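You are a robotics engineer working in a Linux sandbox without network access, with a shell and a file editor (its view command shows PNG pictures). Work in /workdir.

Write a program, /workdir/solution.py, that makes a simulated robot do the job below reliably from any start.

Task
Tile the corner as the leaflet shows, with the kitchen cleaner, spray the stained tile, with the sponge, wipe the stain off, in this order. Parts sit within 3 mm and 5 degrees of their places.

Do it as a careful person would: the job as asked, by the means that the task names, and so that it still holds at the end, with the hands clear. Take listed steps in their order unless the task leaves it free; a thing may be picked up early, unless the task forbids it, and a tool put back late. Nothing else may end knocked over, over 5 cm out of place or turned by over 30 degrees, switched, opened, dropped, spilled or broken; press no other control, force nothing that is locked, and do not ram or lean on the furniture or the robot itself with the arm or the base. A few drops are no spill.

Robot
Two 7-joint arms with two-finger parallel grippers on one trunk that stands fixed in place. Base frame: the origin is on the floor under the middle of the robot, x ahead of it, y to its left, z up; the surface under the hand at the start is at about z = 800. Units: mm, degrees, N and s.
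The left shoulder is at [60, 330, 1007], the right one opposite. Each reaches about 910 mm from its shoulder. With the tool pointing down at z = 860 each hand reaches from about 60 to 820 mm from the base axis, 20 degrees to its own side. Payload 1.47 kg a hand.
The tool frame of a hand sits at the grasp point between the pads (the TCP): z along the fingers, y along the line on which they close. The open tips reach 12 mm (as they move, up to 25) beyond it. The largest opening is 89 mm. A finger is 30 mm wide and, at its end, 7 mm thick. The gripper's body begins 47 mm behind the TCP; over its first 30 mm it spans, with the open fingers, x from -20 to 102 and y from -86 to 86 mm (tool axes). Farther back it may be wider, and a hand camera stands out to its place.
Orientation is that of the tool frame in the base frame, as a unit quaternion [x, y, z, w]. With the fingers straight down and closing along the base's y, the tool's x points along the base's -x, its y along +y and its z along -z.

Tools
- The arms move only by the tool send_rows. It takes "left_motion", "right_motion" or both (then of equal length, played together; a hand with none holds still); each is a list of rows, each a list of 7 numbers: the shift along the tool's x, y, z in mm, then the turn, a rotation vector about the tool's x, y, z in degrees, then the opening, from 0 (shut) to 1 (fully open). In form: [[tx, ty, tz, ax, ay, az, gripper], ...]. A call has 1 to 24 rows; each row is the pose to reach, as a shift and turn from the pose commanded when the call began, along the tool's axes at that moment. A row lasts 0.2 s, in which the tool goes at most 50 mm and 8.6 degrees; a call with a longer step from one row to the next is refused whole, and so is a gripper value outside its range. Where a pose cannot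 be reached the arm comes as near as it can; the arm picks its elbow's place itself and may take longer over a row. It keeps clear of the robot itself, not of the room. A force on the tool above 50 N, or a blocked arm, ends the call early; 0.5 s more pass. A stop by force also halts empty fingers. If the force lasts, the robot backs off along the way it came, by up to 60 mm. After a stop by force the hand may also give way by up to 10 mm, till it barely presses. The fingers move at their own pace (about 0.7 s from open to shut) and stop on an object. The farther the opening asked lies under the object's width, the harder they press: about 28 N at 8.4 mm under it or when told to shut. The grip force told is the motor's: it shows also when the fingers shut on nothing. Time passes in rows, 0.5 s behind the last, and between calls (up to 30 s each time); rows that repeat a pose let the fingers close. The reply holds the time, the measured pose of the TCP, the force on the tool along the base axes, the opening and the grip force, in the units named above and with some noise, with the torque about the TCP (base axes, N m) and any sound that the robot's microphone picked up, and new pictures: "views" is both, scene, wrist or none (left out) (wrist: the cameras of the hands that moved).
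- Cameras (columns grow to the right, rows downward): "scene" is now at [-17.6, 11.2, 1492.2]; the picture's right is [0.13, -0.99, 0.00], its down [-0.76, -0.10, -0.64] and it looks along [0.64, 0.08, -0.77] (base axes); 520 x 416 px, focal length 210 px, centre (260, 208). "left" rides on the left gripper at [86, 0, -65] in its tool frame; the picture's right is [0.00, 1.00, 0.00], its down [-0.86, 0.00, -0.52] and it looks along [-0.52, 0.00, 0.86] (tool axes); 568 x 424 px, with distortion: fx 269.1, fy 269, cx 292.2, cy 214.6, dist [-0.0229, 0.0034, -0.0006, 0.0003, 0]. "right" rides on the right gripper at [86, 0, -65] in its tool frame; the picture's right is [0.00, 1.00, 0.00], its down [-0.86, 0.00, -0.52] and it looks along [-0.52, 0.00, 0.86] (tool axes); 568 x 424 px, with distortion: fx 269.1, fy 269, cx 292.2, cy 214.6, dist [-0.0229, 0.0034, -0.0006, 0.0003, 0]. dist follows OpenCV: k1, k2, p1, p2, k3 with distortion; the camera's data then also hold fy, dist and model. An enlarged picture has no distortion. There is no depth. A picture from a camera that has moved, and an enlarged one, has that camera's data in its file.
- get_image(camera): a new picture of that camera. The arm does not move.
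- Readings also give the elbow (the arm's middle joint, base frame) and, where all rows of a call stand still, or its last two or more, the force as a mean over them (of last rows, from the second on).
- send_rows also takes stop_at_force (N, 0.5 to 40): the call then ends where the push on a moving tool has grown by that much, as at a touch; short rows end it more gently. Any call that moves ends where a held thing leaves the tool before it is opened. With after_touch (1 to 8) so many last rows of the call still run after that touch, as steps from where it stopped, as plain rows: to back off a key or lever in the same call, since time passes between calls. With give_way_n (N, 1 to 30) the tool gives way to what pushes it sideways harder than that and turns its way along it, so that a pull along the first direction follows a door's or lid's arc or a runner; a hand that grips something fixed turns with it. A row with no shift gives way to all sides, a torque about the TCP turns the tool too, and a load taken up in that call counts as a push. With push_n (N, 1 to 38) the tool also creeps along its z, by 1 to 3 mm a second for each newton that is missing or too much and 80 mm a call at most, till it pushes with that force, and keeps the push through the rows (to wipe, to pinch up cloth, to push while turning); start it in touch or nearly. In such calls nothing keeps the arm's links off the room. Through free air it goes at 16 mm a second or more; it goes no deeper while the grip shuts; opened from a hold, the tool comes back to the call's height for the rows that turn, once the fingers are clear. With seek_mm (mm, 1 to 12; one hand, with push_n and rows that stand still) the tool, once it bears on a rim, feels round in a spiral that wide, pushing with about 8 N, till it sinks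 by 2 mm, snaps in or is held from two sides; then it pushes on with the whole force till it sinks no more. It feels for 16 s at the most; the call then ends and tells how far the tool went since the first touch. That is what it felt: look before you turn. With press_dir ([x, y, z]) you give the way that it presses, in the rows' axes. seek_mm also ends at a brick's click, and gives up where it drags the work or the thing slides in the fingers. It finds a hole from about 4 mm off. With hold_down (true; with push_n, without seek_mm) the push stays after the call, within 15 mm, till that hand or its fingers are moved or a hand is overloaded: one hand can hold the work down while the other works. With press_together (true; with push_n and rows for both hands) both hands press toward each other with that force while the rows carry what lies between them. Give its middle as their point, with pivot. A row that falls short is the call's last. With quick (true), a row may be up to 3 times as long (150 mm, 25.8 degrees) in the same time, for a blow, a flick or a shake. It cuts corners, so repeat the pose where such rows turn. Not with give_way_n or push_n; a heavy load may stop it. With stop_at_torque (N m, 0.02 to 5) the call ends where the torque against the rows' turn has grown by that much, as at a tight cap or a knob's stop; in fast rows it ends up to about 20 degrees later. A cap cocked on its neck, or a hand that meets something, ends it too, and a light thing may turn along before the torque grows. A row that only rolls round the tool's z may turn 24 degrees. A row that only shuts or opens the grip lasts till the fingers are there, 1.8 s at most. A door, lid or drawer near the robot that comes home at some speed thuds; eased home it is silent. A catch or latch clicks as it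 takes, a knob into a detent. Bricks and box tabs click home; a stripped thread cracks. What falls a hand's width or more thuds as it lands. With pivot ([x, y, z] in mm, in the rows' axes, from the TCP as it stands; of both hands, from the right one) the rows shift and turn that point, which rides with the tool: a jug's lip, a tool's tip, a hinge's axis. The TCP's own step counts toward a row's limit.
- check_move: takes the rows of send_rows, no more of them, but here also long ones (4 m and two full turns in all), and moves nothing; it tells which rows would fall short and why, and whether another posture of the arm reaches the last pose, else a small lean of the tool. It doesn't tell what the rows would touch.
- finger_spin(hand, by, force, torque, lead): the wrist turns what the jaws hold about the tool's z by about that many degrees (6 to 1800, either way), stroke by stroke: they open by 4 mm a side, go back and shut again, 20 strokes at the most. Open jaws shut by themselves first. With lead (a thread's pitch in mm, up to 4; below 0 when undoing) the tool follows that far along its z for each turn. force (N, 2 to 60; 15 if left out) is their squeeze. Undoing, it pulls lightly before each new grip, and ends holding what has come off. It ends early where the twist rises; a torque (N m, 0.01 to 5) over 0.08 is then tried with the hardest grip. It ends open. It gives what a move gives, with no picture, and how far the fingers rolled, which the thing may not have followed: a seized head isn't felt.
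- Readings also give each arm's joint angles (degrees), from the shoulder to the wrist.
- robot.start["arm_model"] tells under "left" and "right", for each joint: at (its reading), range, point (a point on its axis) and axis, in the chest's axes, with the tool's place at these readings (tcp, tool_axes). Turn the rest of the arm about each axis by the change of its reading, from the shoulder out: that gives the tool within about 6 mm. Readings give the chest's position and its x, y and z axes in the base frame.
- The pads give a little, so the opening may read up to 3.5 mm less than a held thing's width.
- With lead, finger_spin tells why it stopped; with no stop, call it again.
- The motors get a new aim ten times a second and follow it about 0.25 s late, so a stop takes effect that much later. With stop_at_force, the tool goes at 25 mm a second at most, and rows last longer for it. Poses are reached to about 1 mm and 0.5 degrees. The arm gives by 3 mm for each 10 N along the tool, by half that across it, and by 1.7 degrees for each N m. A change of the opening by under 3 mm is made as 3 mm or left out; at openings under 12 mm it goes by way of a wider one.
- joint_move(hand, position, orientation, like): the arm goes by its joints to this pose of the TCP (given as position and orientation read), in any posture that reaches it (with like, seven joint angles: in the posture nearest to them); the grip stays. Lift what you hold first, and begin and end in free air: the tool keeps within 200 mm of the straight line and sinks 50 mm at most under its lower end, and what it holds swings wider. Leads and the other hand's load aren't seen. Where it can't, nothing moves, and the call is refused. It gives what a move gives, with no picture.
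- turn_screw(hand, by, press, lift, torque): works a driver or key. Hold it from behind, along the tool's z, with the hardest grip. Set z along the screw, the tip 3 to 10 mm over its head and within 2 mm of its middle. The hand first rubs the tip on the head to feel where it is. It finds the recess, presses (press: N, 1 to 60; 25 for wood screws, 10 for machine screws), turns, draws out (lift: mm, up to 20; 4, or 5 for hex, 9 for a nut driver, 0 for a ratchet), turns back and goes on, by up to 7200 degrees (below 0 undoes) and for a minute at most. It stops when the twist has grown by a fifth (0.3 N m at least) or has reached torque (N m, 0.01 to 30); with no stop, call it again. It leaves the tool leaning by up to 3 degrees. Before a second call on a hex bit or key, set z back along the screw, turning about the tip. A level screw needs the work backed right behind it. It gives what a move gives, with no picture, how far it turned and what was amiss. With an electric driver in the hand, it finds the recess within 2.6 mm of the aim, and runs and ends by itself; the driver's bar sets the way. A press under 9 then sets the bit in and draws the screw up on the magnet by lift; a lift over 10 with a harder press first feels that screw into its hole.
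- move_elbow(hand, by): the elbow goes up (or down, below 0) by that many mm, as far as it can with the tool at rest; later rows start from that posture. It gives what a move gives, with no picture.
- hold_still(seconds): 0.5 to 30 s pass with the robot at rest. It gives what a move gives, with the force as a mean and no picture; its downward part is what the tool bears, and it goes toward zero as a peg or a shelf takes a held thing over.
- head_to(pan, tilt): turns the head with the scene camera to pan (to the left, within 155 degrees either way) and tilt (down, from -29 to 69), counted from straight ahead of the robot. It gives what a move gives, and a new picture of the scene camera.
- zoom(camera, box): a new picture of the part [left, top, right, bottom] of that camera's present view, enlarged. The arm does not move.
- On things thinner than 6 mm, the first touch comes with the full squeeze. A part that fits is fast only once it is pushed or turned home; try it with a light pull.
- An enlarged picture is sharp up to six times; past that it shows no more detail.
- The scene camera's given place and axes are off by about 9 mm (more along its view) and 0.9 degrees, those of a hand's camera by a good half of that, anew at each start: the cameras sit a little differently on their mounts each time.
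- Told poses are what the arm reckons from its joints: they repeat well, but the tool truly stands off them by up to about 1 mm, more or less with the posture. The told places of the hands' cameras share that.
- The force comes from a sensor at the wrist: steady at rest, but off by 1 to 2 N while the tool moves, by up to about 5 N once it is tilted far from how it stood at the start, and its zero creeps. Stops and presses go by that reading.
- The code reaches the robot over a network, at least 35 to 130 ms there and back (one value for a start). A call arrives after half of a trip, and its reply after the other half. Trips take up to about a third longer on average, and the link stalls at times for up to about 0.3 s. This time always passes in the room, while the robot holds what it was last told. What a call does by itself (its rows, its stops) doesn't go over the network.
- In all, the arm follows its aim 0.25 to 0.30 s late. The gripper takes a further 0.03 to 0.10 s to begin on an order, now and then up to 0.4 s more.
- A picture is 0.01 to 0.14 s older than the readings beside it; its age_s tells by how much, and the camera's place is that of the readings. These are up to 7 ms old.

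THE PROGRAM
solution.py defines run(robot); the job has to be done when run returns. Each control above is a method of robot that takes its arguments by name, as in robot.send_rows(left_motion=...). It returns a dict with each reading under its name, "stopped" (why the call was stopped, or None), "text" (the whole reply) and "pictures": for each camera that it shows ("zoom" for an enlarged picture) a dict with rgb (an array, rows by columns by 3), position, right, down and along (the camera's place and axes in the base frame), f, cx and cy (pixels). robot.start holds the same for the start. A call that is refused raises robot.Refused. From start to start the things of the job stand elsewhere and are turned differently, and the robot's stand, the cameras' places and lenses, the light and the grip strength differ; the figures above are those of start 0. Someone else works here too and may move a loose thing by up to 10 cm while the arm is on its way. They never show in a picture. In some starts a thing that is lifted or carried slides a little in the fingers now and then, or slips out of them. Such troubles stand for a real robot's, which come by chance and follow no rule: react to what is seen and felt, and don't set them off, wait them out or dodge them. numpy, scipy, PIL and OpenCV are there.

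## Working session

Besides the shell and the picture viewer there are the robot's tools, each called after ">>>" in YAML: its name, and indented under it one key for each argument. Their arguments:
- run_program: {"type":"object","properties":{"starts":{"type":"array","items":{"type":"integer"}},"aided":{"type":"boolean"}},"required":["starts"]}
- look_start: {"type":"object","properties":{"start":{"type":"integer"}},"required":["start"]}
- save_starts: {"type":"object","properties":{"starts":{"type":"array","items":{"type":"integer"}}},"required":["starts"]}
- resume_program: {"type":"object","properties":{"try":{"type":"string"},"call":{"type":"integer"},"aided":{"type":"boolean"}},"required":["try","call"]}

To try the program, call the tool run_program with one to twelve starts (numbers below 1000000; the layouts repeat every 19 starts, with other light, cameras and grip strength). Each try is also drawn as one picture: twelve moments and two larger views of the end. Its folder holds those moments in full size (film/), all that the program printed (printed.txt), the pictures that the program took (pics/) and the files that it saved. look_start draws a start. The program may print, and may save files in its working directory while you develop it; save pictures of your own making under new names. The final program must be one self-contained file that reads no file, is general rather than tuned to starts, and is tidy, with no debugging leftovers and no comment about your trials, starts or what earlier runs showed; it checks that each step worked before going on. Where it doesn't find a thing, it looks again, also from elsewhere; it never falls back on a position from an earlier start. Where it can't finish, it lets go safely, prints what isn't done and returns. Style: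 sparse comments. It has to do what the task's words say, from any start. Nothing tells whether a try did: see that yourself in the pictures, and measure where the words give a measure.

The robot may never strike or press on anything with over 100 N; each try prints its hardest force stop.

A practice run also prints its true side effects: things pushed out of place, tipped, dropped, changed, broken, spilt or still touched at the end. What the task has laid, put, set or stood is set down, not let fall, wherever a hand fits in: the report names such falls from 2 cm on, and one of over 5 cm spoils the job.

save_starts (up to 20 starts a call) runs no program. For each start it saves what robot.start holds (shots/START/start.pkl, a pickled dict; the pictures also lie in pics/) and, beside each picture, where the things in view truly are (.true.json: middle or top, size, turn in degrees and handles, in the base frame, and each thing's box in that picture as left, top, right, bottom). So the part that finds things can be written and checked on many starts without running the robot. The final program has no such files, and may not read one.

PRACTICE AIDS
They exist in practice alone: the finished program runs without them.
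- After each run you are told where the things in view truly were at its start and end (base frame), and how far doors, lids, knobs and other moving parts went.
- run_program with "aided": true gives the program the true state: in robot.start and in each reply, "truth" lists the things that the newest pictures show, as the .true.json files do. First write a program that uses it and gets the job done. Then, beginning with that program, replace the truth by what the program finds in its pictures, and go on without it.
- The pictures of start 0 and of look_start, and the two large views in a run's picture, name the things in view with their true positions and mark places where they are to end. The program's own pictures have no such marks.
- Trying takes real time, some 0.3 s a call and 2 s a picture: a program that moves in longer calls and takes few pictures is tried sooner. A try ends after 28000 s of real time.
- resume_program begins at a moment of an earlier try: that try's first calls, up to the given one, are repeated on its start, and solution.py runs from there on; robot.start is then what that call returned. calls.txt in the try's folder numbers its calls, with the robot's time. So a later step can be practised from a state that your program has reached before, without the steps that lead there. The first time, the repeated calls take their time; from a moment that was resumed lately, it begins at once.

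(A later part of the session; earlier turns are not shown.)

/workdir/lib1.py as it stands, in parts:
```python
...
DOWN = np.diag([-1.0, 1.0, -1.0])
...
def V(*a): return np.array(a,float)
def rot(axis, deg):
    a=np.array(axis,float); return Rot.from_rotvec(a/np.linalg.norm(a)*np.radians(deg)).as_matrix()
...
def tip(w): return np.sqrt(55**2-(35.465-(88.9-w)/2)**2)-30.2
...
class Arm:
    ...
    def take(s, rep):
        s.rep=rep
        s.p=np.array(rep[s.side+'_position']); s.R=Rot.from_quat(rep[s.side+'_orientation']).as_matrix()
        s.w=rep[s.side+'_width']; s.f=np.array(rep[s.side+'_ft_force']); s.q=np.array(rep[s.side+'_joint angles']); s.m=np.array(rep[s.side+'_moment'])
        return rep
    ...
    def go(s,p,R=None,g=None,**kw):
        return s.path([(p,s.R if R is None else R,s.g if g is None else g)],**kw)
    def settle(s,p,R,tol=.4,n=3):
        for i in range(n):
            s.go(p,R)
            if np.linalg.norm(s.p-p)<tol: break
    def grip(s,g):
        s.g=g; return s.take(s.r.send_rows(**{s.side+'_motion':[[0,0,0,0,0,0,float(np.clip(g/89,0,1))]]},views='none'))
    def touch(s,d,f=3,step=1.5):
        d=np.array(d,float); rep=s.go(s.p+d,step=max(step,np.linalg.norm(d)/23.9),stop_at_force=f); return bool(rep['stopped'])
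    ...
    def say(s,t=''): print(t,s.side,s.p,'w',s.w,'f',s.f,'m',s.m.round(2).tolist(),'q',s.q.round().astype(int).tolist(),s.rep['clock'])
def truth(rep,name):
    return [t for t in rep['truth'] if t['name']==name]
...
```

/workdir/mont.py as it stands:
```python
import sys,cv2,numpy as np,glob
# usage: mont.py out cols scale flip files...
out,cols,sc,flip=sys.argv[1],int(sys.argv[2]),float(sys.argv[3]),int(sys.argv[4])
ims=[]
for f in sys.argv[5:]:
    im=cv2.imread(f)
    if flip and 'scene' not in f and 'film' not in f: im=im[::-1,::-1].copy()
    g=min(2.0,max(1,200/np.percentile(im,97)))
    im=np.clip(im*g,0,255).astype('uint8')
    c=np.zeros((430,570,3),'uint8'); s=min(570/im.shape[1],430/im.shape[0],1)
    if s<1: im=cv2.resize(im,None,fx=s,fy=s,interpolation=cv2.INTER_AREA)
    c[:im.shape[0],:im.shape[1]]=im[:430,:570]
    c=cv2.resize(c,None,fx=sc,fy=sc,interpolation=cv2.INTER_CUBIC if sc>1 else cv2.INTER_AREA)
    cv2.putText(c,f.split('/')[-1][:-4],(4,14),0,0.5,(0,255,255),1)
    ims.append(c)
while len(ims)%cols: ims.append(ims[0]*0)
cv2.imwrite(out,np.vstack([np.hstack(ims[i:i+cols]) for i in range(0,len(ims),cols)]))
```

View /workdir/v/a.png

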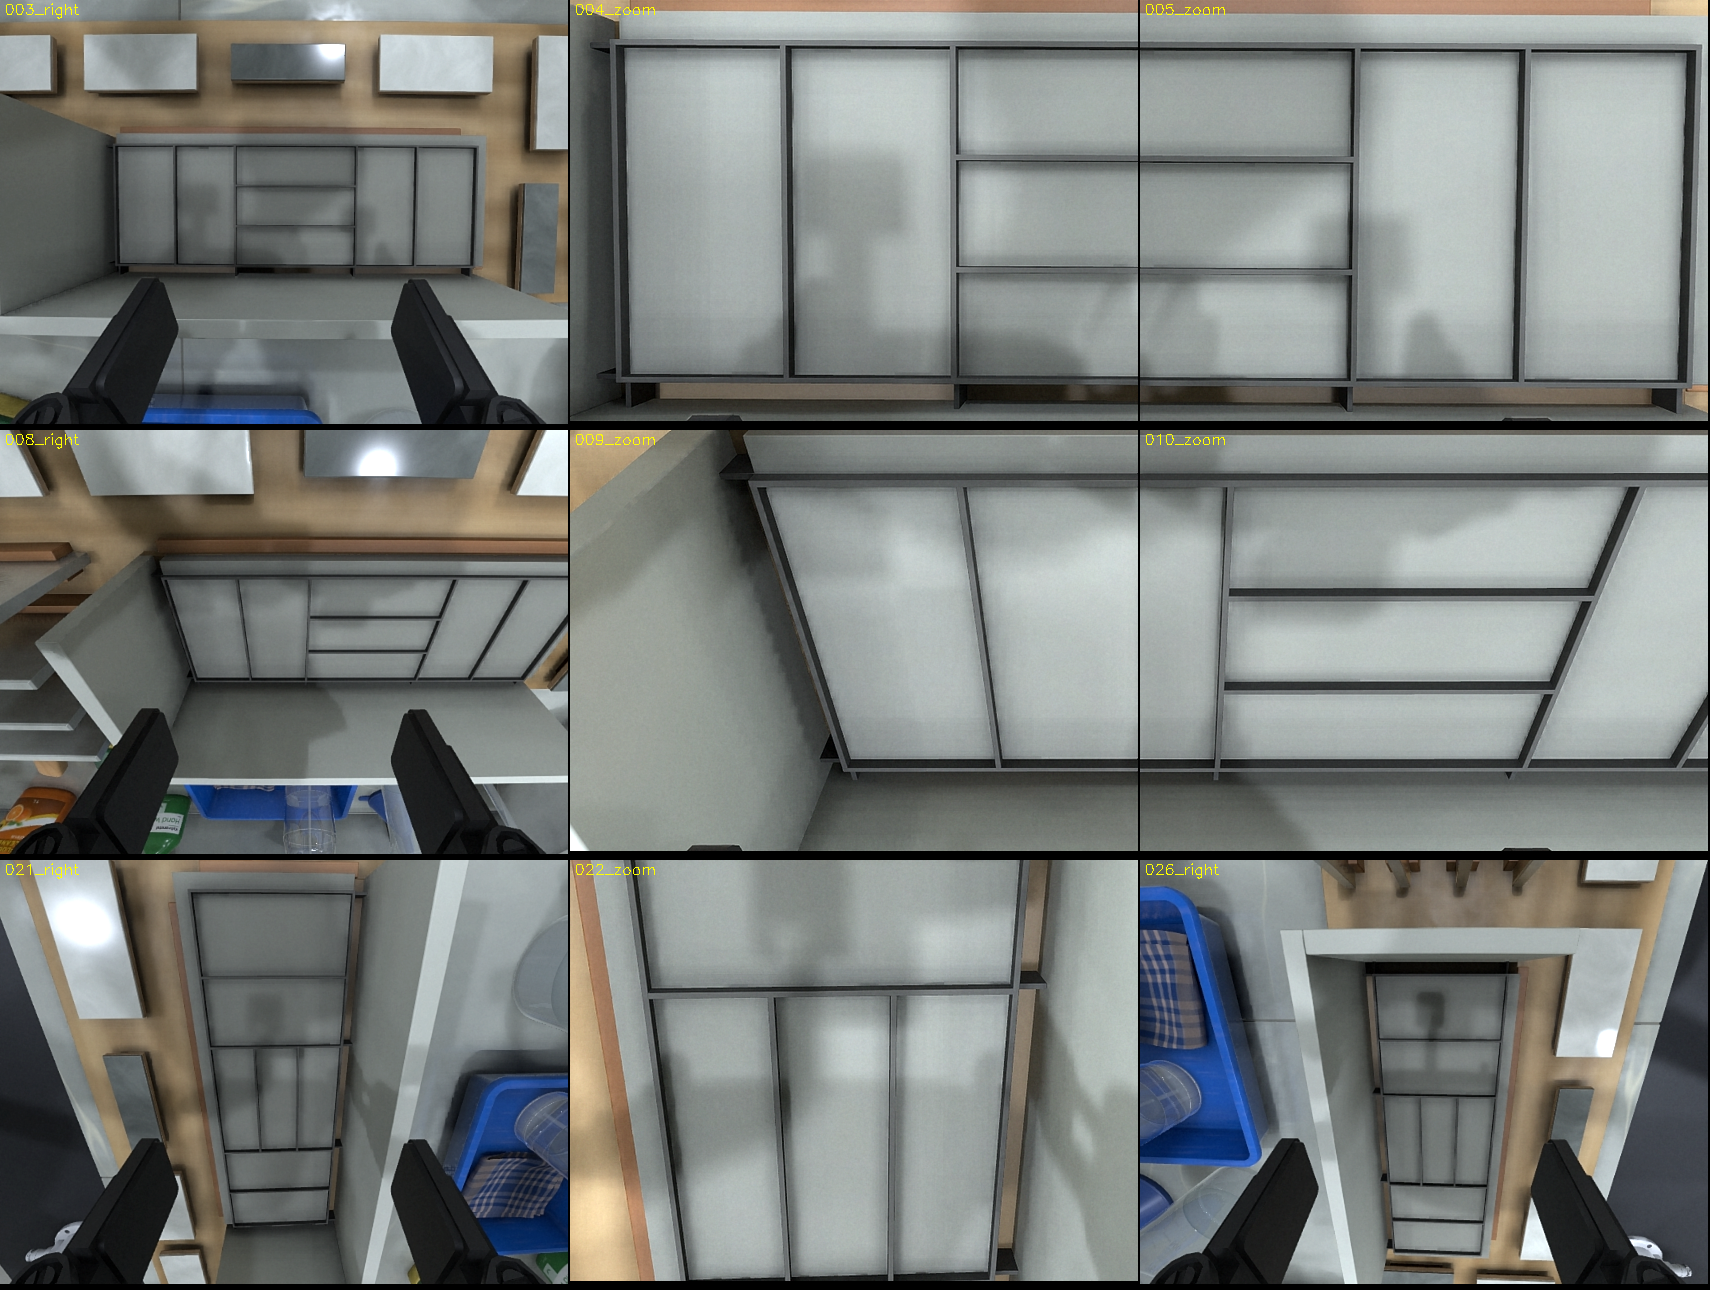

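```bash
cd /workdir; cat > ex.py <<'EOF'
def tr(robot,cam,name,near,tag=''):
    rep=robot.get_image(camera=cam)
    ts=truth(rep,name)
    if ts:
        t=min(ts,key=lambda t:np.linalg.norm(np.array(t['centre'])-near)); print('   TRUTH',tag,t['centre'],t['yaw'],t['tilt'],t['foot_top_z'])
def pick(A,c,th,w,e=4,off=0):
    Q=rot(Z,th)@DOWN; p=V(c[0],c[1],829-e+tip(w))
    A.go([*A.p[:2],1010]); A.go([*p[:2],1010],Q,w+6); A.settle(p+Z*15+X*off,Q); A.settle(p+X*off,Q); A.say('pick')
    A.grip(0); A.say('grip'); h=829-5; h=A.p[2]-h; A.go(A.p+Z*40,step=15); A.say('lift')
    return V(0,0,h)
def lay(A,h,c,u,v,w,th,phi,zb,psi=2.5):
    Q0=rot(Z,th)@DOWN
    def pose(K,phi,psi):
        M=rot(np.cross(Z,u),psi)@rot(np.cross(Z,v),phi)
        cen=K-M@(u*56.5+v*w/2-Z*5)
        return cen-M@Q0@h, M@Q0
    def corner(phi,psi):
        return A.p+A.R@(h+Q0.T@(u*56.5+v*w/2-Z*5))
    K=c+u*(57-2.5)+v*(w/2+.5-1.5-(5-zb)*np.tan(np.radians(phi)))+Z*zb
    p,Q=pose(K,phi,psi)
    A.go([*A.p[:2],1000],step=25); A.go([*(p+v*45)[:2],1000],Q0,step=25); A.go(p+Z*30+v*45,Q0,step=20); A.go(p+Z*25+v*20,Q,step=10,astep=4);  A.go(p+Z*12,Q,step=8,stop_at_force=4); A.settle(p+Z*6,Q); A.go(p,Q,step=1.5,stop_at_force=3); A.say('in'); print('   K',corner(phi,psi)-c)
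    print(A.touch(u*6,2.5,.6)); K=corner(phi,psi); print('   K u',K-c, A.f)
    p,Q=pose(K+u*.2,phi,0); rep=A.go(p,Q,step=.5,astep=.5,stop_at_force=3); print('   unpitch',rep['stopped'],corner(phi,0)-c,A.f)
    print(A.touch(v*6,3,.6)); print('   K v',corner(phi,0)-c,A.f)
    print(A.touch(-Z*5,3,.6)); print('   K z',corner(phi,0)-c,A.f)
    A.r.get_image(camera=A.side)
    A.grip(w+4); A.say('open')
    A.go(A.p-A.R[:,2]*30)
def drag(A,c,v,th,name):
    Q=rot(np.cross(Z,v),25)@rot(Z,th)@DOWN
    t=c+Z*13+v*3
    A.go(t-Q[:,2]*(tip(0)+25),Q,0); A.go(t+Z*8-Q[:,2]*tip(0)); A.touch(-Z*12,3); A.say('top')
    for f in (1,2):
        A.go(A.p-Z*f); A.say('press'); A.go(A.p+v*3,step=.5); A.say('drag'); tr(A.r,A.side,name,c)
    A.go(A.p-A.R[:,2]*60)
def run(robot):
    R=Arm(robot,'right'); L=Arm(robot,'left')
    L.go([330,330,1150],DOWN)
    x0,y0=400.2,15.7
    h=pick(R,(258,-286),-90,55,e=6.5,off=-1.5); c=V(x0,y0-145,835)
    lay(R,h,c,X,Y,55,0,25,2.8); tr(robot,'right','white floor tile',c)
    drag(R,c,Y,0,'white floor tile')
    h=pick(R,(258,8),-90,35.7,e=6.5); c=V(x0+38.67,y0,835)
    lay(R,h,c,Y,-X,35.7,-90,26,2.8); tr(robot,'right','grey floor tile',c)
    drag(R,c,-X,-90,'grey floor tile')
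EOF
cat lib1.py ex.py > solution.py
```

```text
(no output)
```

>>> run_program:
  starts: [10,11,12]
  aided: true

```text
start 10: the program ran to its end; ended at 89 s after 73 calls; force stops 0; side effects: none; picture: runs/012_start10/film.png
truly, at the start (base frame, mm): white floor tile middle [285.0, 285.0, 824.0], turned 0.0 degrees; white floor tile middle [258.0, 155.0, 824.0], turned -90.0 degrees; white floor tile middle [258.0, -139.0, 824.0], turned -90.0 degrees; white floor tile middle [258.0, -286.0, 824.0], turned -90.0 degrees; grey floor tile middle [432.0, 265.0, 824.0], turned 0.0 degrees; grey floor tile middle [432.0, 335.0, 824.0], turned 0.0 degrees; grey floor tile middle [258.0, 8.0, 824.0], turned -90.0 degrees; skirting tile middle [479.0, -286.0, 863.0], turned -90.0 degrees; stained tile middle [335.0, -286.0, 863.0], turned -90.0 degrees; skirting tile middle [383.0, -286.0, 863.0], turned -90.0 degrees; skirting tile middle [431.0, -286.0, 863.0], turned -90.0 degrees; kitchen cleaner middle [841.0, -432.0, 935.0], turned 151.0 degrees; sponge middle [655.0, -316.0, 816.0]; corner panel middle [406.0, 10.0, 873.0], turned -90.0 degrees; tiling board middle [355.0, -10.0, 816.0], turned -90.0 degrees; blue nozzle middle [728.0, 23.0, 1068.0], turned to 0.0 degrees (shut 0.0, open 90.0)
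truly, at the end (base frame, mm): white floor tile middle [285.0, 285.0, 824.0], turned 0.0 degrees; white floor tile middle [258.0, 155.0, 824.0], turned -90.0 degrees; white floor tile middle [258.0, -139.0, 824.0], turned -90.0 degrees; white floor tile middle [400.0, -128.0, 840.0], turned 0.0 degrees; grey floor tile middle [432.0, 265.0, 824.0], turned 0.0 degrees; grey floor tile middle [432.0, 335.0, 824.0], turned 0.0 degrees; grey floor tile middle [439.0, 16.0, 840.0], turned -90.0 degrees; skirting tile middle [479.0, -286.0, 863.0], turned -90.0 degrees; stained tile middle [334.0, -286.0, 863.0], turned -90.0 degrees; skirting tile middle [383.0, -286.0, 863.0], turned -90.0 degrees; skirting tile middle [431.0, -286.0, 863.0], turned -90.0 degrees; kitchen cleaner middle [841.0, -432.0, 935.0], turned 151.0 degrees; sponge middle [655.0, -316.0, 816.0]; corner panel middle [406.0, 10.0, 873.0], turned -90.0 degrees; tiling board middle [355.0, -10.0, 816.0], turned -90.0 degrees; measuring jug middle [675.0, 150.0, 872.0], turned 110.0 degrees
truly, parts that move: blue nozzle turns from 0 (shut) to 90 (open) degrees: 0 at the start, 0 to 0 on the way, 0 at the end; left double base unit door turns from 0 (shut) to 108 (open) degrees: 0 at the start, 0 to 0 on the way, 0 at the end
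8, -33, 125, -15, 66, -132] 34.3
   TRUTH  [400.0, -129.0, 840.0] 0.0 0 [835.0, 845.0]
top right [ 400.3 -116.4  868.7] w 0.0 f [ 0.  -0.3  1.1] m [-0.02, -0.01, 0.01] q [73, 8, -32, 125, -16, 65, -131] 39.0
press right [ 400.3 -116.4  868.5] w 0.0 f [-0.3 -0.7  2.3] m [-0.03, -0.01, 0.01] q [73, 8, -32, 125, -16, 65, -131] 39.8
drag right [ 401.1 -114.9  868.6] w 0.0 f [-0.4 -2.1  3.5] m [-0.06, -0.05, 0.03] q [73, 9, -32, 125, -16, 65, -131] 41.5
   TRUTH  [400.0, -129.0, 840.0] 0.0 0 [835.0, 845.0]
press right [ 401.1 -114.7  868.1] w 0.0 f [-0.9 -3.3  7.4] m [-0.12, 0.01, 0.02] q [73, 9, -32, 125, -16, 65, -131] 42.4
drag right [ 401.5 -111.7  868.2] w 0.0 f [ 0.  -3.4  5.6] m [-0.13, -0.04, 0.02] q [73, 9, -31, 124, -15, 65, -131] 44.2
   TRUTH  [400.0, -129.0, 840.0] 0.0 0 [835.0, 845.0]
pick right [258.    7.9 845.7] w 41.0 f [0.  0.  0.1] m [0.0, -0.01, 0.0] q [75, -4, -16, 143, -2, 41, -29] 55.0
grip right [257.9   7.6 845.6] w 35.7 f [-0.2 -0.7  0.1] m [0.0, 0.01, 0.0] q [75, -4, -16, 143, -1, 40, -30] 56.0
lift right [258.5   7.7 886.4] w 35.7 f [ 0.  0. -1.] m [0.0, 0.0, 0.0] q [74, -9, -15, 140, -3, 48, -28] 57.2
in right [427.5  15.8 872. ] w 35.7 f [-0.2 -0.4 -0.2] m [0.03, 0.01, 0.04] q [75, 7, -27, 131, -36, 31, -12] 69.8
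   K [-15.4  55.2   2.9]
True
   K u [-15.5  55.6   3. ] [-0.3  0.2 -0.2]
   unpitch stopped in row 6 (right hand): the force on the tool changed by as much as was asked; the commanded pose now lies on the row's line, as far along as the tool got [-16.   55.2   4.2] [-0.1 -0.5  0.2]
False
   K v [-21.8  56.3   4.4] [ 0.3 -0.2 -0.3]
True
   K z [-21.6  56.4   4.3] [ 0.5 -0.2  0.6]
open right [421.6  15.6 871.3] w 39.9 f [ 0.2 -0.2  0.1] m [0.02, 0.02, 0.04] q [75, 6, -27, 133, -36, 29, -11] 78.2
   TRUTH  [437.0, 16.0, 842.0] -89.0 9 [835.0, 850.0]
top right [425.   15.9 871.7] w 0.0 f [ 0.2 -0.3  0. ] m [0.03, 0.01, 0.05] q [74, 6, -26, 133, -35, 28, -13] 82.4
press right [425.2  15.9 870.8] w 0.0 f [ 0.2 -0.1  0.1] m [0.0, 0.02, 0.03] q [74, 6, -26, 133, -35, 28, -13] 83.2
drag right [422.2  15.1 870.6] w 0.0 f [ 0.1 -0.3  0. ] m [0.02, 0.0, 0.04] q [74, 6, -26, 133, -35, 28, -13] 85.0
   TRUTH  [439.0, 16.0, 840.0] -90.0 0 [835.0, 845.0]
press right [422.1  15.9 868.8] w 0.0 f [ 0.1 -0.4  0.6] m [0.02, 0.03, 0.04] q [74, 6, -26, 133, -35, 28, -12] 85.8
drag right [418.4  16.1 868.7] w 0.0 f [ 0.2 -0.1  0.3] m [0.01, 0.03, 0.03] q [74, 6, -26, 134, -36, 28, -12] 87.6
   TRUTH  [439.0, 16.0, 840.0] -90.0 0 [835.0, 845.0]

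start 11: the program ran to its end; ended at 97 s after 72 calls; force stops 0; side effects: none; picture: runs/012_start11/film.png
truly, at the start (base frame, mm): white floor tile middle [285.0, 285.0, 824.0], turned 0.0 degrees; white floor tile middle [258.0, 155.0, 824.0], turned -90.0 degrees; white floor tile middle [258.0, -139.0, 824.0], turned -90.0 degrees; white floor tile middle [258.0, -286.0, 824.0], turned -90.0 degrees; grey floor tile middle [432.0, 265.0, 824.0], turned 0.0 degrees; grey floor tile middle [432.0, 335.0, 824.0], turned 0.0 degrees; grey floor tile middle [258.0, 8.0, 824.0], turned -90.0 degrees; skirting tile middle [479.0, -286.0, 863.0], turned -90.0 degrees; stained tile middle [335.0, -286.0, 863.0], turned -90.0 degrees; skirting tile middle [383.0, -286.0, 863.0], turned -90.0 degrees; skirting tile middle [431.0, -286.0, 863.0], turned -90.0 degrees; kitchen cleaner middle [821.0, -425.0, 935.0], turned -46.0 degrees; sponge middle [630.0, -310.0, 816.0]; corner panel middle [406.0, 10.0, 873.0], turned -90.0 degrees; tiling board middle [355.0, -10.0, 816.0], turned -90.0 degrees; blue nozzle middle [728.0, 23.0, 1068.0], turned to 0.0 degrees (shut 0.0, open 90.0)
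truly, at the end (base frame, mm): white floor tile middle [285.0, 285.0, 824.0], turned 0.0 degrees; white floor tile middle [258.0, 155.0, 824.0], turned -90.0 degrees; white floor tile middle [258.0, -139.0, 824.0], turned -90.0 degrees; white floor tile middle [400.0, -125.0, 843.0], turned -1.0 degrees; grey floor tile middle [432.0, 265.0, 824.0], turned 0.0 degrees; grey floor tile middle [432.0, 335.0, 824.0], turned 0.0 degrees; grey floor tile middle [430.0, 16.0, 843.0], turned -90.0 degrees; skirting tile middle [479.0, -286.0, 863.0], turned -90.0 degrees; stained tile middle [334.0, -286.0, 863.0], turned -90.0 degrees; skirting tile middle [383.0, -286.0, 863.0], turned -90.0 degrees; skirting tile middle [431.0, -286.0, 863.0], turned -90.0 degrees; kitchen cleaner middle [821.0, -425.0, 935.0], turned -46.0 degrees; sponge middle [630.0, -310.0, 816.0]; corner panel middle [406.0, 11.0, 873.0], turned -90.0 degrees; tiling board middle [355.0, -10.0, 816.0], turned -90.0 degrees; measuring jug middle [675.0, 150.0, 872.0], turned 110.0 degrees
truly, parts that move: blue nozzle turns from 0 (shut) to 90 (open) degrees: 0 at the start, 0 to 0 on the way, 0 at the end; left double base unit door turns from 0 (shut) to 108 (open) degrees: 0 at the start, 0 to 0 on the way, 0 at the end
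, 8, -19, 124, -18, 66, -130] 40.2
   TRUTH  [400.0, -126.0, 842.0] -1.0 5 [835.0, 850.0]
top right [ 400.6 -115.4  871. ] w 0.0 f [0.1 0.6 1.2] m [-0.09, 0.01, 0.0] q [59, 8, -18, 125, -18, 66, -129] 45.5
press right [ 400.6 -115.4  870.9] w 0.0 f [-0.3  0.5  2.9] m [-0.15, 0.02, 0.0] q [59, 8, -18, 125, -18, 66, -129] 46.3
drag right [ 400.8 -114.2  871. ] w 0.0 f [ 0.  -1.7  3.9] m [-0.18, 0.01, 0.01] q [59, 8, -18, 124, -18, 66, -129] 48.2
   TRUTH  [400.0, -126.0, 842.0] -1.0 5 [835.0, 850.0]
press right [ 400.8 -114.1  870.6] w 0.0 f [-0.7 -2.   7. ] m [-0.23, 0.02, 0.01] q [59, 8, -18, 124, -18, 66, -129] 49.1
drag right [ 400.9 -112.2  870.5] w 0.0 f [-1.2 -3.8  8.1] m [-0.27, 0.06, -0.02] q [59, 8, -18, 124, -18, 67, -129] 51.0
   TRUTH  [400.0, -125.0, 842.0] -1.0 6 [835.0, 850.0]
pick right [258.    8.5 846.6] w 41.9 f [ 0.1 -0.2 -0.1] m [0.03, 0.01, 0.0] q [62, -4, -3, 143, 0, 41, -30] 60.8
grip right [258.1   8.6 846.6] w 35.5 f [ 0.   0.  -0.2] m [0.0, 0.0, 0.0] q [62, -4, -3, 143, 0, 41, -30] 62.6
lift right [258.1   8.  887.2] w 35.5 f [-0.1  0.2 -1.4] m [-0.04, -0.01, -0.01] q [62, -8, -2, 140, 0, 48, -30] 63.8
in right [427.8  14.6 873.5] w 35.5 f [ 0.9  0.6 -2. ] m [-0.1, 0.04, -0.05] q [58, 6, -10, 131, -39, 32, -11] 75.5
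   K [-15.2  53.8   3.2]
True
   K u [-15.2  59.8   3.2] [ 1.1  0.  -1.3]
   unpitch stopped in row 6 (right hand): the force on the tool changed by as much as was asked; the commanded pose now lies on the row's line, as far along as the tool got [-15.6  59.2   3.4] [ 1.2 -0.3 -1.6]
False
   K v [-21.7  59.5   3.6] [ 0.9  0.5 -1.5]
True
   K z [-21.8  59.4   3.5] [ 0.8  0.4 -0.8]
open right [421.   19.2 872.1] w 39.0 f [ 0.6  0.7 -1.1] m [-0.1, 0.0, -0.05] q [58, 6, -9, 132, -39, 31, -9] 85.4
   TRUTH  [434.0, 16.0, 843.0] -91.0 9 [835.0, 850.0]
top right [425.6  15.7 870.8] w 0.0 f [ 1.1  0.6 -0.7] m [-0.09, 0.01, -0.03] q [57, 6, -9, 133, -36, 29, -12] 90.0
press right [425.6  15.8 870.7] w 0.0 f [0.9 0.3 0.7] m [-0.1, 0.0, -0.03] q [57, 6, -9, 133, -37, 29, -12] 90.8
drag right [423.7  15.4 870.8] w 0.0 f [3.  1.1 1.6] m [-0.14, -0.02, -0.04] q [57, 6, -9, 133, -37, 29, -12] 92.7
   TRUTH  [433.0, 16.0, 843.0] -91.0 10 [835.0, 851.0]
press right [423.6  15.4 870.5] w 0.0 f [ 2.9 -0.2  4.2] m [-0.18, 0.0, -0.06] q [57, 6, -9, 133, -37, 29, -11] 93.7
drag right [421.8  15.6 870.8] w 0.0 f [4.5 0.3 3.9] m [-0.16, -0.07, -0.05] q [57, 5, -9, 133, -38, 29, -11] 95.5
   TRUTH  [432.0, 16.0, 843.0] -91.0 10 [835.0, 851.0]

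start 12: the program ran to its end; ended at 90 s after 73 calls; force stops 0; side effects: none; picture: runs/012_start12/film.png
truly, at the start (base frame, mm): white floor tile middle [285.0, 285.0, 824.0], turned 0.0 degrees; white floor tile middle [258.0, 155.0, 824.0], turned -90.0 degrees; white floor tile middle [258.0, -139.0, 824.0], turned -90.0 degrees; white floor tile middle [258.0, -286.0, 824.0], turned -90.0 degrees; grey floor tile middle [432.0, 265.0, 824.0], turned 0.0 degrees; grey floor tile middle [432.0, 335.0, 824.0], turned 0.0 degrees; grey floor tile middle [258.0, 8.0, 824.0], turned -90.0 degrees; skirting tile middle [479.0, -286.0, 863.0], turned -90.0 degrees; stained tile middle [335.0, -286.0, 863.0], turned -90.0 degrees; skirting tile middle [383.0, -286.0, 863.0], turned -90.0 degrees; skirting tile middle [431.0, -286.0, 863.0], turned -90.0 degrees; kitchen cleaner middle [778.0, -427.0, 935.0], turned -76.0 degrees; sponge middle [617.0, -307.0, 816.0]; corner panel middle [406.0, 10.0, 873.0], turned -90.0 degrees; blue nozzle middle [728.0, 23.0, 1068.0], turned to 0.0 degrees (shut 0.0, open 90.0); spray head middle [721.0, -28.0, 945.0], turned -97.0 degrees
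truly, at the end (base frame, mm): white floor tile middle [285.0, 285.0, 824.0], turned 0.0 degrees; white floor tile middle [258.0, 155.0, 824.0], turned -90.0 degrees; white floor tile middle [258.0, -139.0, 824.0], turned -90.0 degrees; white floor tile middle [400.0, -129.0, 840.0], turned 0.0 degrees; grey floor tile middle [432.0, 265.0, 824.0], turned 0.0 degrees; grey floor tile middle [432.0, 335.0, 824.0], turned 0.0 degrees; grey floor tile middle [438.0, 16.0, 840.0], turned -90.0 degrees; skirting tile middle [479.0, -286.0, 863.0], turned -90.0 degrees; stained tile middle [334.0, -286.0, 863.0], turned -90.0 degrees; skirting tile middle [383.0, -286.0, 863.0], turned -90.0 degrees; skirting tile middle [431.0, -286.0, 863.0], turned -90.0 degrees; kitchen cleaner middle [778.0, -427.0, 935.0], turned -76.0 degrees; sponge middle [617.0, -307.0, 816.0]; corner panel middle [406.0, 10.0, 873.0], turned -90.0 degrees; tiling board middle [355.0, -10.0, 816.0], turned -90.0 degrees; measuring jug middle [675.0, 150.0, 872.0], turned 110.0 degrees
truly, parts that move: blue nozzle turns from 0 (shut) to 90 (open) degrees: 0 at the start, 0 to 0 on the way, 0 at the end
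e
   K z [56.7 25.9  2.6] [-0.5  0.6 -0.7]
open right [ 400.3 -117.4  872.5] w 58.9 f [-0.2  0.5 -0.7] m [-0.11, -0.02, 0.02] q [80, 9, -40, 125, -15, 65, -131] 35.2
   TRUTH  [400.0, -129.0, 840.0] 0.0 0 [835.0, 845.0]
top right [ 399.8 -116.3  868.9] w 0.0 f [-0.5  0.1  0.4] m [-0.08, -0.04, 0.02] q [79, 9, -38, 125, -15, 65, -131] 40.4
press right [ 399.8 -116.3  868.7] w 0.0 f [-0.9 -0.3  1.9] m [-0.12, -0.05, 0.03] q [79, 9, -38, 125, -15, 65, -131] 41.2
drag right [ 400.8 -113.6  868.5] w 0.0 f [-0.7 -1.4  2. ] m [-0.13, -0.05, 0.03] q [79, 10, -38, 125, -14, 65, -131] 42.9
   TRUTH  [401.0, -129.0, 840.0] 0.0 0 [835.0, 845.0]
press right [ 400.8 -113.4  868. ] w 0.0 f [-2.1 -2.9  6.6] m [-0.22, -0.03, 0.03] q [79, 10, -38, 124, -14, 65, -131] 43.8
drag right [ 401.  -111.   868.3] w 0.0 f [-0.8 -3.1  5.6] m [-0.19, -0.06, 0.03] q [79, 10, -38, 124, -14, 65, -131] 45.5
   TRUTH  [401.0, -129.0, 840.0] 0.0 0 [835.0, 845.0]
pick right [258.7   9.2 847.3] w 41.6 f [0.1 0.2 0.2] m [-0.04, 0.02, -0.01] q [80, -4, -21, 142, -2, 41, -29] 56.4
grip right [258.6   8.6 847.1] w 35.5 f [-0.1  0.6  0.4] m [-0.05, -0.01, -0.02] q [80, -4, -21, 143, -2, 41, -29] 57.9
lift right [257.9   8.6 886.7] w 35.5 f [-0.1  0.3 -0.9] m [-0.05, 0.01, -0.01] q [84, -9, -24, 140, -5, 48, -26] 59.1
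in right [426.1  14.7 873.2] w 35.5 f [ 0.2  0.  -0.9] m [0.01, 0.04, -0.01] q [75, 7, -27, 132, -36, 32, -12] 70.5
   K [-16.2  54.    2.7]
True
   K u [-15.8  57.5   3. ] [ 0.3 -0.6 -0.9]
   unpitch None [-16.3  57.7   3.3] [-0.2 -0.9 -0.6]
True
   K v [-19.2  58.7   3.7] [ 0.3 -0.1  0.3]
True
   K z [-18.7  58.3   3.5] [0.9 0.4 0.2]
open right [423.7  17.5 871.6] w 39.0 f [ 0.3 -0.1 -0.2] m [0.02, 0.04, -0.01] q [75, 6, -27, 133, -36, 28, -11] 79.1
   TRUTH  [439.0, 16.0, 840.0] -90.0 0 [835.0, 845.0]
top right [425.5  15.9 868.8] w 0.0 f [0.2 0.1 0.8] m [0.0, 0.02, -0.02] q [74, 7, -26, 133, -34, 28, -13] 84.1
press right [425.5  15.9 868.6] w 0.0 f [-0.2 -0.3  2.6] m [0.0, 0.01, -0.02] q [74, 7, -26, 133, -34, 28, -13] 84.9
drag right [423.2  15.6 868.7] w 0.0 f [ 1.7 -0.1  2.7] m [0.01, -0.01, -0.03] q [74, 6, -26, 133, -35, 28, -13] 86.7
   TRUTH  [439.0, 16.0, 840.0] -90.0 0 [835.0, 845.0]
press right [423.1  15.6 868.2] w 0.0 f [ 0.2 -1.5  6.2] m [-0.05, 0.02, -0.03] q [74, 6, -26, 133, -35, 28, -13] 87.5
drag right [421.   15.9 868.6] w 0.0 f [ 3.3 -0.3  5. ] m [-0.03, -0.03, -0.03] q [74, 6, -26, 134, -36, 28, -12] 89.3
   TRUTH  [438.0, 16.0, 840.0] -90.0 0 [835.0, 845.0]
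```

```bash
cd /workdir; for s in 10 11 12; do echo == $s; head -16 runs/012_start$s/printed.txt; done; ls runs/012_start11/pics; python mont.py v/a.png 3 1 0 $(ls runs/012_start11/pics/*_right.png | sed -n '2p;3p;6p') $(ls runs/012_start10/pics/*_right.png | sed -n '2p;6p;7p')
```

```text
== 10
pick right [ 257.3 -286.   843.2] w 60.8 f [-0.4 -0.3 -0.2] m [0.02, 0.01, -0.01] q [30, -54, -24, 177, -23, 57, -61] 10.4
grip right [ 257.2 -285.9  843.5] w 54.7 f [-0.5 -0.1  0. ] m [0.02, -0.01, 0.01] q [30, -54, -24, 177, -23, 57, -61] 11.9
lift right [ 256.6 -285.8  883.3] w 54.7 f [ 0.3 -0.3 -1.8] m [0.05, 0.03, 0.0] q [32, -60, -21, 172, -19, 67, -61] 13.1
in right [ 400.4 -119.1  874.5] w 54.7 f [ 0.1  0.  -1.6] m [0.0, 0.01, 0.0] q [70, 8, -30, 124, -14, 68, -134] 26.7
   K [55.  25.2  3.1]
True
   K u [57.4 25.5  3.6] [-0.1 -0.2 -0.4]
   unpitch stopped in row 6 (right hand): the force on the tool changed by as much as was asked; the commanded pose now lies on the row's line, as far along as the tool got [56.9 26.5  3.3] [-0.6  0.9 -0.3]
True
   K v [57.2 27.1  3.4] [-0.1  0.2 -0.4]
True
   K z [57.3 27.   3.4] [-0.1 -0.3  0.1]
open right [ 401.2 -117.   872.7] w 58.5 f [ 0.   0.  -0.1] m [0.0, -0.01, 0.01] q [74, 8, -33, 125, -15, 66, -132] 34.3
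   TRUTH  [400.0, -129.0, 840.0] 0.0 0 [835.0, 845.0]
top right [ 400.3 -116.4  868.7] w 0.0 f [ 0.  -0.3  1.1] m [-0.02, -0.01, 0.01] q [73, 8, -32, 125, -16, 65, -131] 39.0
press right [ 400.3 -116.4  868.5] w 0.0 f [-0.3 -0.7  2.3] m [-0.03, -0.01, 0.01] q [73, 8, -32, 125, -16, 65, -131] 39.8
== 11
pick right [ 256.8 -286.   843.6] w 60.8 f [-0.4  0.2 -0.4] m [-0.03, -0.04, 0.0] q [25, -52, -17, 177, -16, 55, -67] 13.6
grip right [ 257.  -286.   843.9] w 54.7 f [-0.1  0.  -0.1] m [-0.01, -0.02, 0.01] q [25, -52, -17, 177, -16, 55, -67] 15.2
lift right [ 255.9 -286.1  883.7] w 54.7 f [-0.1  0.2 -1.7] m [-0.03, -0.02, 0.0] q [26, -58, -15, 173, -13, 65, -67] 16.6
in right [ 400.1 -118.6  873.8] w 54.7 f [-0.4  0.9 -0.9] m [-0.07, -0.05, 0.04] q [60, 8, -19, 123, -16, 68, -132] 31.1
   K [54.9 24.9  2.2]
True
   K u [57.6 25.   2.9] [-0.1  1.   0.3]
   unpitch None [58.2 25.   3.3] [ 0.1  0.9 -0.5]
True
   K v [57.6 30.1  3.5] [0.  1.  0.6]
True
   K z [57.5 29.8  3.4] [0.  0.7 0.3]
open right [ 401.4 -114.4  872.7] w 58.9 f [-0.1  1.   0.2] m [-0.12, -0.02, 0.02] q [60, 8, -19, 124, -18, 66, -130] 40.2
   TRUTH  [400.0, -126.0, 842.0] -1.0 5 [835.0, 850.0]
top right [ 400.6 -115.4  871. ] w 0.0 f [0.1 0.6 1.2] m [-0.09, 0.01, 0.0] q [59, 8, -18, 125, -18, 66, -129] 45.5
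press right [ 400.6 -115.4  870.9] w 0.0 f [-0.3  0.5  2.9] m [-0.15, 0.02, 0.0] q [59, 8, -18, 125, -18, 66, -129] 46.3
== 12
pick right [ 257.  -285.9  844.4] w 60.8 f [-0.3  0.1  0.2] m [-0.02, -0.02, -0.01] q [33, -55, -27, 176, -26, 58, -59] 11.6
grip right [ 256.7 -285.9  844.7] w 54.7 f [0.  0.4 0.3] m [-0.02, -0.03, 0.0] q [33, -55, -27, 176, -26, 58, -59] 13.1
lift right [ 256.9 -286.1  884.4] w 54.7 f [-0.3  0.2 -1.1] m [-0.03, -0.04, -0.01] q [35, -60, -23, 172, -22, 68, -59] 14.3
in right [ 400.1 -118.2  874.5] w 54.7 f [-0.6  0.4 -2.3] m [-0.13, -0.06, 0.04] q [80, 10, -40, 124, -12, 67, -135] 27.4
   K [54.8 25.3  2.2]
True
   K u [56.6 25.9  2.1] [-1.5  0.6 -1.7]
   unpitch None [56.8 25.2  2.8] [-1.6  0.8 -1.8]
True
   K v [56.8 26.2  2.8] [-0.4  1.2 -1.5]
True
   K z [56.7 25.9  2.6] [-0.5  0.6 -0.7]
open right [ 400.3 -117.4  872.5] w 58.9 f [-0.2  0.5 -0.7] m [-0.11, -0.02, 0.02] q [80, 9, -40, 125, -15, 65, -131] 35.2
   TRUTH  [400.0, -129.0, 840.0] 0.0 0 [835.0, 845.0]
top right [ 399.8 -116.3  868.9] w 0.0 f [-0.5  0.1  0.4] m [-0.08, -0.04, 0.02] q [79, 9, -38, 125, -15, 65, -131] 40.4
press right [ 399.8 -116.3  868.7] w 0.0 f [-0.9 -0.3  1.9] m [-0.12, -0.05, 0.03] q [79, 9, -38, 125, -15, 65, -131] 41.2
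000_left.json
000_left.png
000_right.json
000_right.png
000_scene.json
000_scene.png
031_right.json
031_right.png
034_right.json
034_right.png
041_right.json
041_right.png
045_right.json
045_right.png
072_right.json
072_right.png
076_right.json
076_right.png
083_right.json
083_right.png
086_right.json
086_right.png
```

View /workdir/v/a.png

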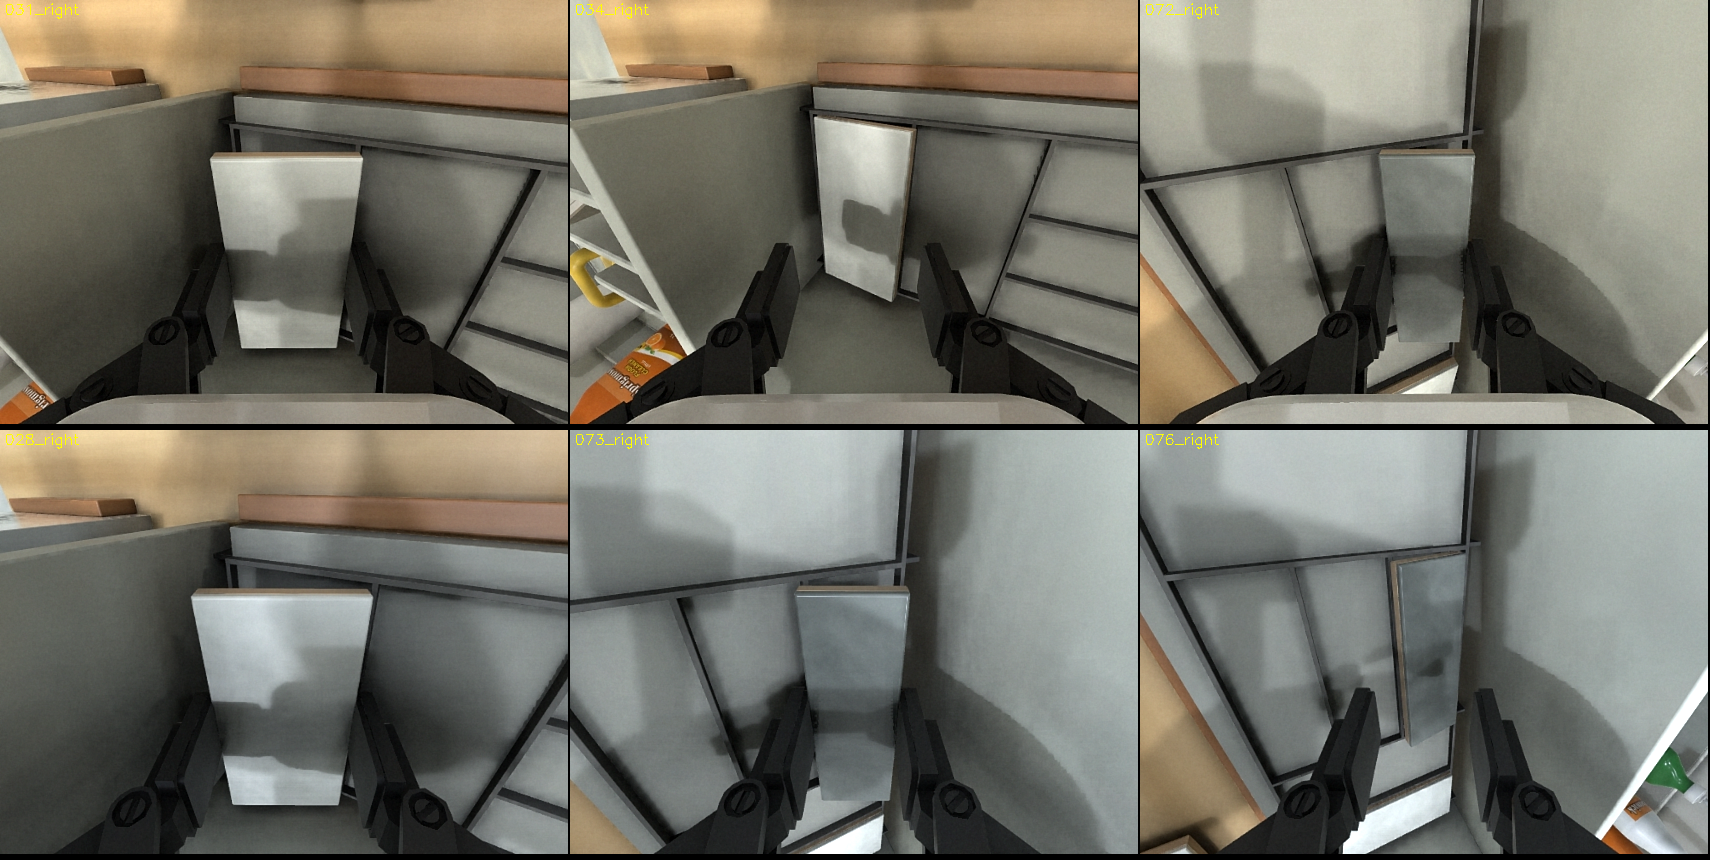

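```bash
cd /workdir; cat > ex.py <<'EOF'
def run(robot):
    np.set_printoptions(precision=2,suppress=True,linewidth=160)
    R=Arm(robot,'right')
    P=V(400,-60,900); R.go(P,DOWN,40)
    def raw(rows):
        R.take(robot.send_rows(right_motion=[[*map(float,r),0.45] for r in rows],views='none'))
    def e(P,Q=DOWN): return np.r_[R.p-P, Rot.from_matrix(R.R@Q.T).as_rotvec(degrees=True)]
    print('arrive',e(P))
    for i in range(3):
        R.take(robot.hold_still(seconds=1)); print('wait',e(P))
    c=P.copy()
    for d in [.3]*7+[-.3]*9:
        raw([[-d,0,0,0,0,0]]); c[0]+=d; print('x',round(c[0]-P[0],2),e(P))
    for d in [.3]*6+[-.3]*8:
        raw([[0,d,0,0,0,0]]); c[1]+=d; print('y',round(c[1]-P[1],2),e(P))
    rng=np.random.default_rng(0)
    for k in range(10):
        d=rng.uniform(-25,25,3); c=c+d; t=DOWN.T@d
        raw([np.r_[t,0,0,0]]); a=e(c)
        raw([[0]*6]*5); a2=e(c)
        rows=[]
        for i,amp in enumerate(np.linspace(1.6,0,9)):
            s=(-1)**i*amp
            rows+= [np.array([1,1,1,.2,.2,.3])*s]*2
        raw(rows); print('move',a,'hold',a2[:3],'dither',e(c))
EOF
cat lib1.py ex.py > solution.py
```

```text
(no output)
```

>>> run_program:
  starts: [11]
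  aided: true

```text
start 11: the program ran to its end; ended at 102 s after 64 calls; force stops 0; side effects: none; picture: runs/013_start11/film.png
truly, at the start (base frame, mm): white floor tile middle [285.0, 285.0, 824.0], turned 0.0 degrees; white floor tile middle [258.0, 155.0, 824.0], turned -90.0 degrees; white floor tile middle [258.0, -139.0, 824.0], turned -90.0 degrees; white floor tile middle [258.0, -286.0, 824.0], turned -90.0 degrees; grey floor tile middle [432.0, 265.0, 824.0], turned 0.0 degrees; grey floor tile middle [432.0, 335.0, 824.0], turned 0.0 degrees; grey floor tile middle [258.0, 8.0, 824.0], turned -90.0 degrees; skirting tile middle [479.0, -286.0, 863.0], turned -90.0 degrees; stained tile middle [335.0, -286.0, 863.0], turned -90.0 degrees; skirting tile middle [383.0, -286.0, 863.0], turned -90.0 degrees; skirting tile middle [431.0, -286.0, 863.0], turned -90.0 degrees; kitchen cleaner middle [821.0, -425.0, 935.0], turned -46.0 degrees; sponge middle [630.0, -310.0, 816.0]; corner panel middle [406.0, 10.0, 873.0], turned -90.0 degrees; tiling board middle [355.0, -10.0, 816.0], turned -90.0 degrees; blue nozzle middle [728.0, 23.0, 1068.0], turned to 0.0 degrees (shut 0.0, open 90.0)
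truly, at the end (base frame, mm): white floor tile middle [285.0, 285.0, 824.0], turned 0.0 degrees; white floor tile middle [258.0, 155.0, 824.0], turned -90.0 degrees; white floor tile middle [258.0, -139.0, 824.0], turned -90.0 degrees; white floor tile middle [258.0, -286.0, 824.0], turned -90.0 degrees; grey floor tile middle [432.0, 265.0, 824.0], turned 0.0 degrees; grey floor tile middle [432.0, 335.0, 824.0], turned 0.0 degrees; grey floor tile middle [258.0, 8.0, 824.0], turned -90.0 degrees; skirting tile middle [479.0, -286.0, 863.0], turned -90.0 degrees; stained tile middle [335.0, -286.0, 863.0], turned -90.0 degrees; skirting tile middle [383.0, -286.0, 863.0], turned -90.0 degrees; skirting tile middle [431.0, -286.0, 863.0], turned -90.0 degrees; kitchen cleaner middle [821.0, -425.0, 935.0], turned -46.0 degrees; sponge middle [630.0, -310.0, 816.0]; corner panel middle [406.0, 10.0, 873.0], turned -90.0 degrees; tiling board middle [355.0, -10.0, 816.0], turned -90.0 degrees; blue nozzle middle [728.0, 23.0, 1068.0], turned to 0.0 degrees (shut 0.0, open 90.0)
truly, parts that move: blue nozzle turns from 0 (shut) to 90 (open) degrees: 0 at the start, 0 to 0 on the way, 0 at the end
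  -0.23   0.  ]
x 2.1 [ -4.2  -13.4   19.8    0.    -0.23   0.  ]
x 1.8 [ -4.8  -13.7   19.7    0.    -0.23   0.  ]
x 1.5 [ -4.8  -13.7   19.7    0.    -0.23   0.  ]
x 1.2 [ -4.8  -13.7   19.7    0.    -0.23   0.  ]
x 0.9 [ -4.8  -13.7   19.7    0.    -0.23   0.  ]
x 0.6 [ -6.4  -13.5   19.6    0.    -0.23   0.  ]
x 0.3 [ -6.3  -13.5   19.6    0.    -0.23   0.  ]
x 0.0 [ -6.3  -13.5   19.6    0.    -0.23   0.  ]
x -0.3 [ -6.3  -13.5   19.6    0.    -0.23   0.  ]
x -0.6 [ -7.2  -14.1   19.6    0.    -0.23   0.  ]
y 0.3 [ -7.8  -13.3   19.7    0.    -0.23   0.  ]
y 0.6 [ -7.8  -13.1   19.9    0.    -0.23   0.  ]
y 0.9 [ -7.4  -12.9   20.    -0.11  -0.34   0.  ]
y 1.2 [ -7.7  -12.3   20.     0.    -0.34   0.  ]
y 1.5 [ -6.8  -12.1   19.8    0.    -0.34   0.  ]
y 1.8 [ -7.1  -12.1   19.7    0.    -0.34   0.  ]
y 1.5 [ -7.   -12.    19.7    0.    -0.34   0.  ]
y 1.2 [ -7.   -12.    19.7    0.    -0.34   0.  ]
y 0.9 [ -7.4  -13.5   19.9    0.    -0.34   0.  ]
y 0.6 [ -7.3  -13.4   19.8    0.    -0.34   0.  ]
y 0.3 [ -7.3  -13.4   19.9    0.    -0.34   0.  ]
y 0.0 [ -7.3  -13.4   19.9    0.    -0.34   0.  ]
y -0.3 [ -6.8  -14.3   19.8    0.    -0.34   0.  ]
y -0.6 [ -6.8  -14.2   19.8    0.    -0.34   0.  ]
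move [ -6.95 -13.99  19.95   0.    -0.34   0.  ] hold [ -6.95 -14.19  20.05] dither [ -6.65 -13.99  20.25  -0.11  -0.34  -0.11]
move [ -3.17 -16.05  17.21   0.    -0.34  -0.11] hold [ -3.17 -16.05  16.91] dither [ -3.37 -16.25  17.11  -0.11  -0.23  -0.11]
move [ -8.81 -27.73  14.93  -0.11  -0.23  -0.11] hold [ -8.81 -27.73  14.93] dither [ -9.11 -27.03  14.93  -0.11  -0.23   0.  ]
move [-30.06 -42.22  38.8   -0.11  -0.23   0.  ] hold [-30.06 -42.32  38.9 ] dither [-29.86 -42.32  38.9   -0.11  -0.23   0.  ]
move [-29.63 -42.5   38.71   0.    -0.23   0.  ] hold [-29.73 -42.7   38.81] dither [-29.53 -42.9   38.51  -0.11  -0.34   0.  ]
move [-29.91 -42.16  39.14  -0.23  -0.34   0.  ] hold [-30.21 -42.56  38.84] dither [-29.01 -42.56  38.94   0.    -0.11   0.23]
move [-29.4  -42.69  38.92   0.    -0.11   0.11] hold [-29.5  -42.59  39.12] dither [-29.2  -42.49  38.42  -0.11   0.11   0.23]
move [-29.41 -42.12  38.96   0.    -0.11   0.23] hold [-29.31 -42.12  38.46] dither [-29.41 -42.72  39.06   0.    -0.11   0.11]
move [-29.88 -42.71  38.9    0.    -0.11   0.23] hold [-29.88 -42.81  38.9 ] dither [-29.98 -42.41  38.9   -0.23   0.11  -0.11]
move [-37.52 -45.49  35.68  -0.11  -0.23  -0.11] hold [-37.72 -45.69  36.38] dither [-37.72 -45.39  36.48   0.    -0.23   0.11]
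```

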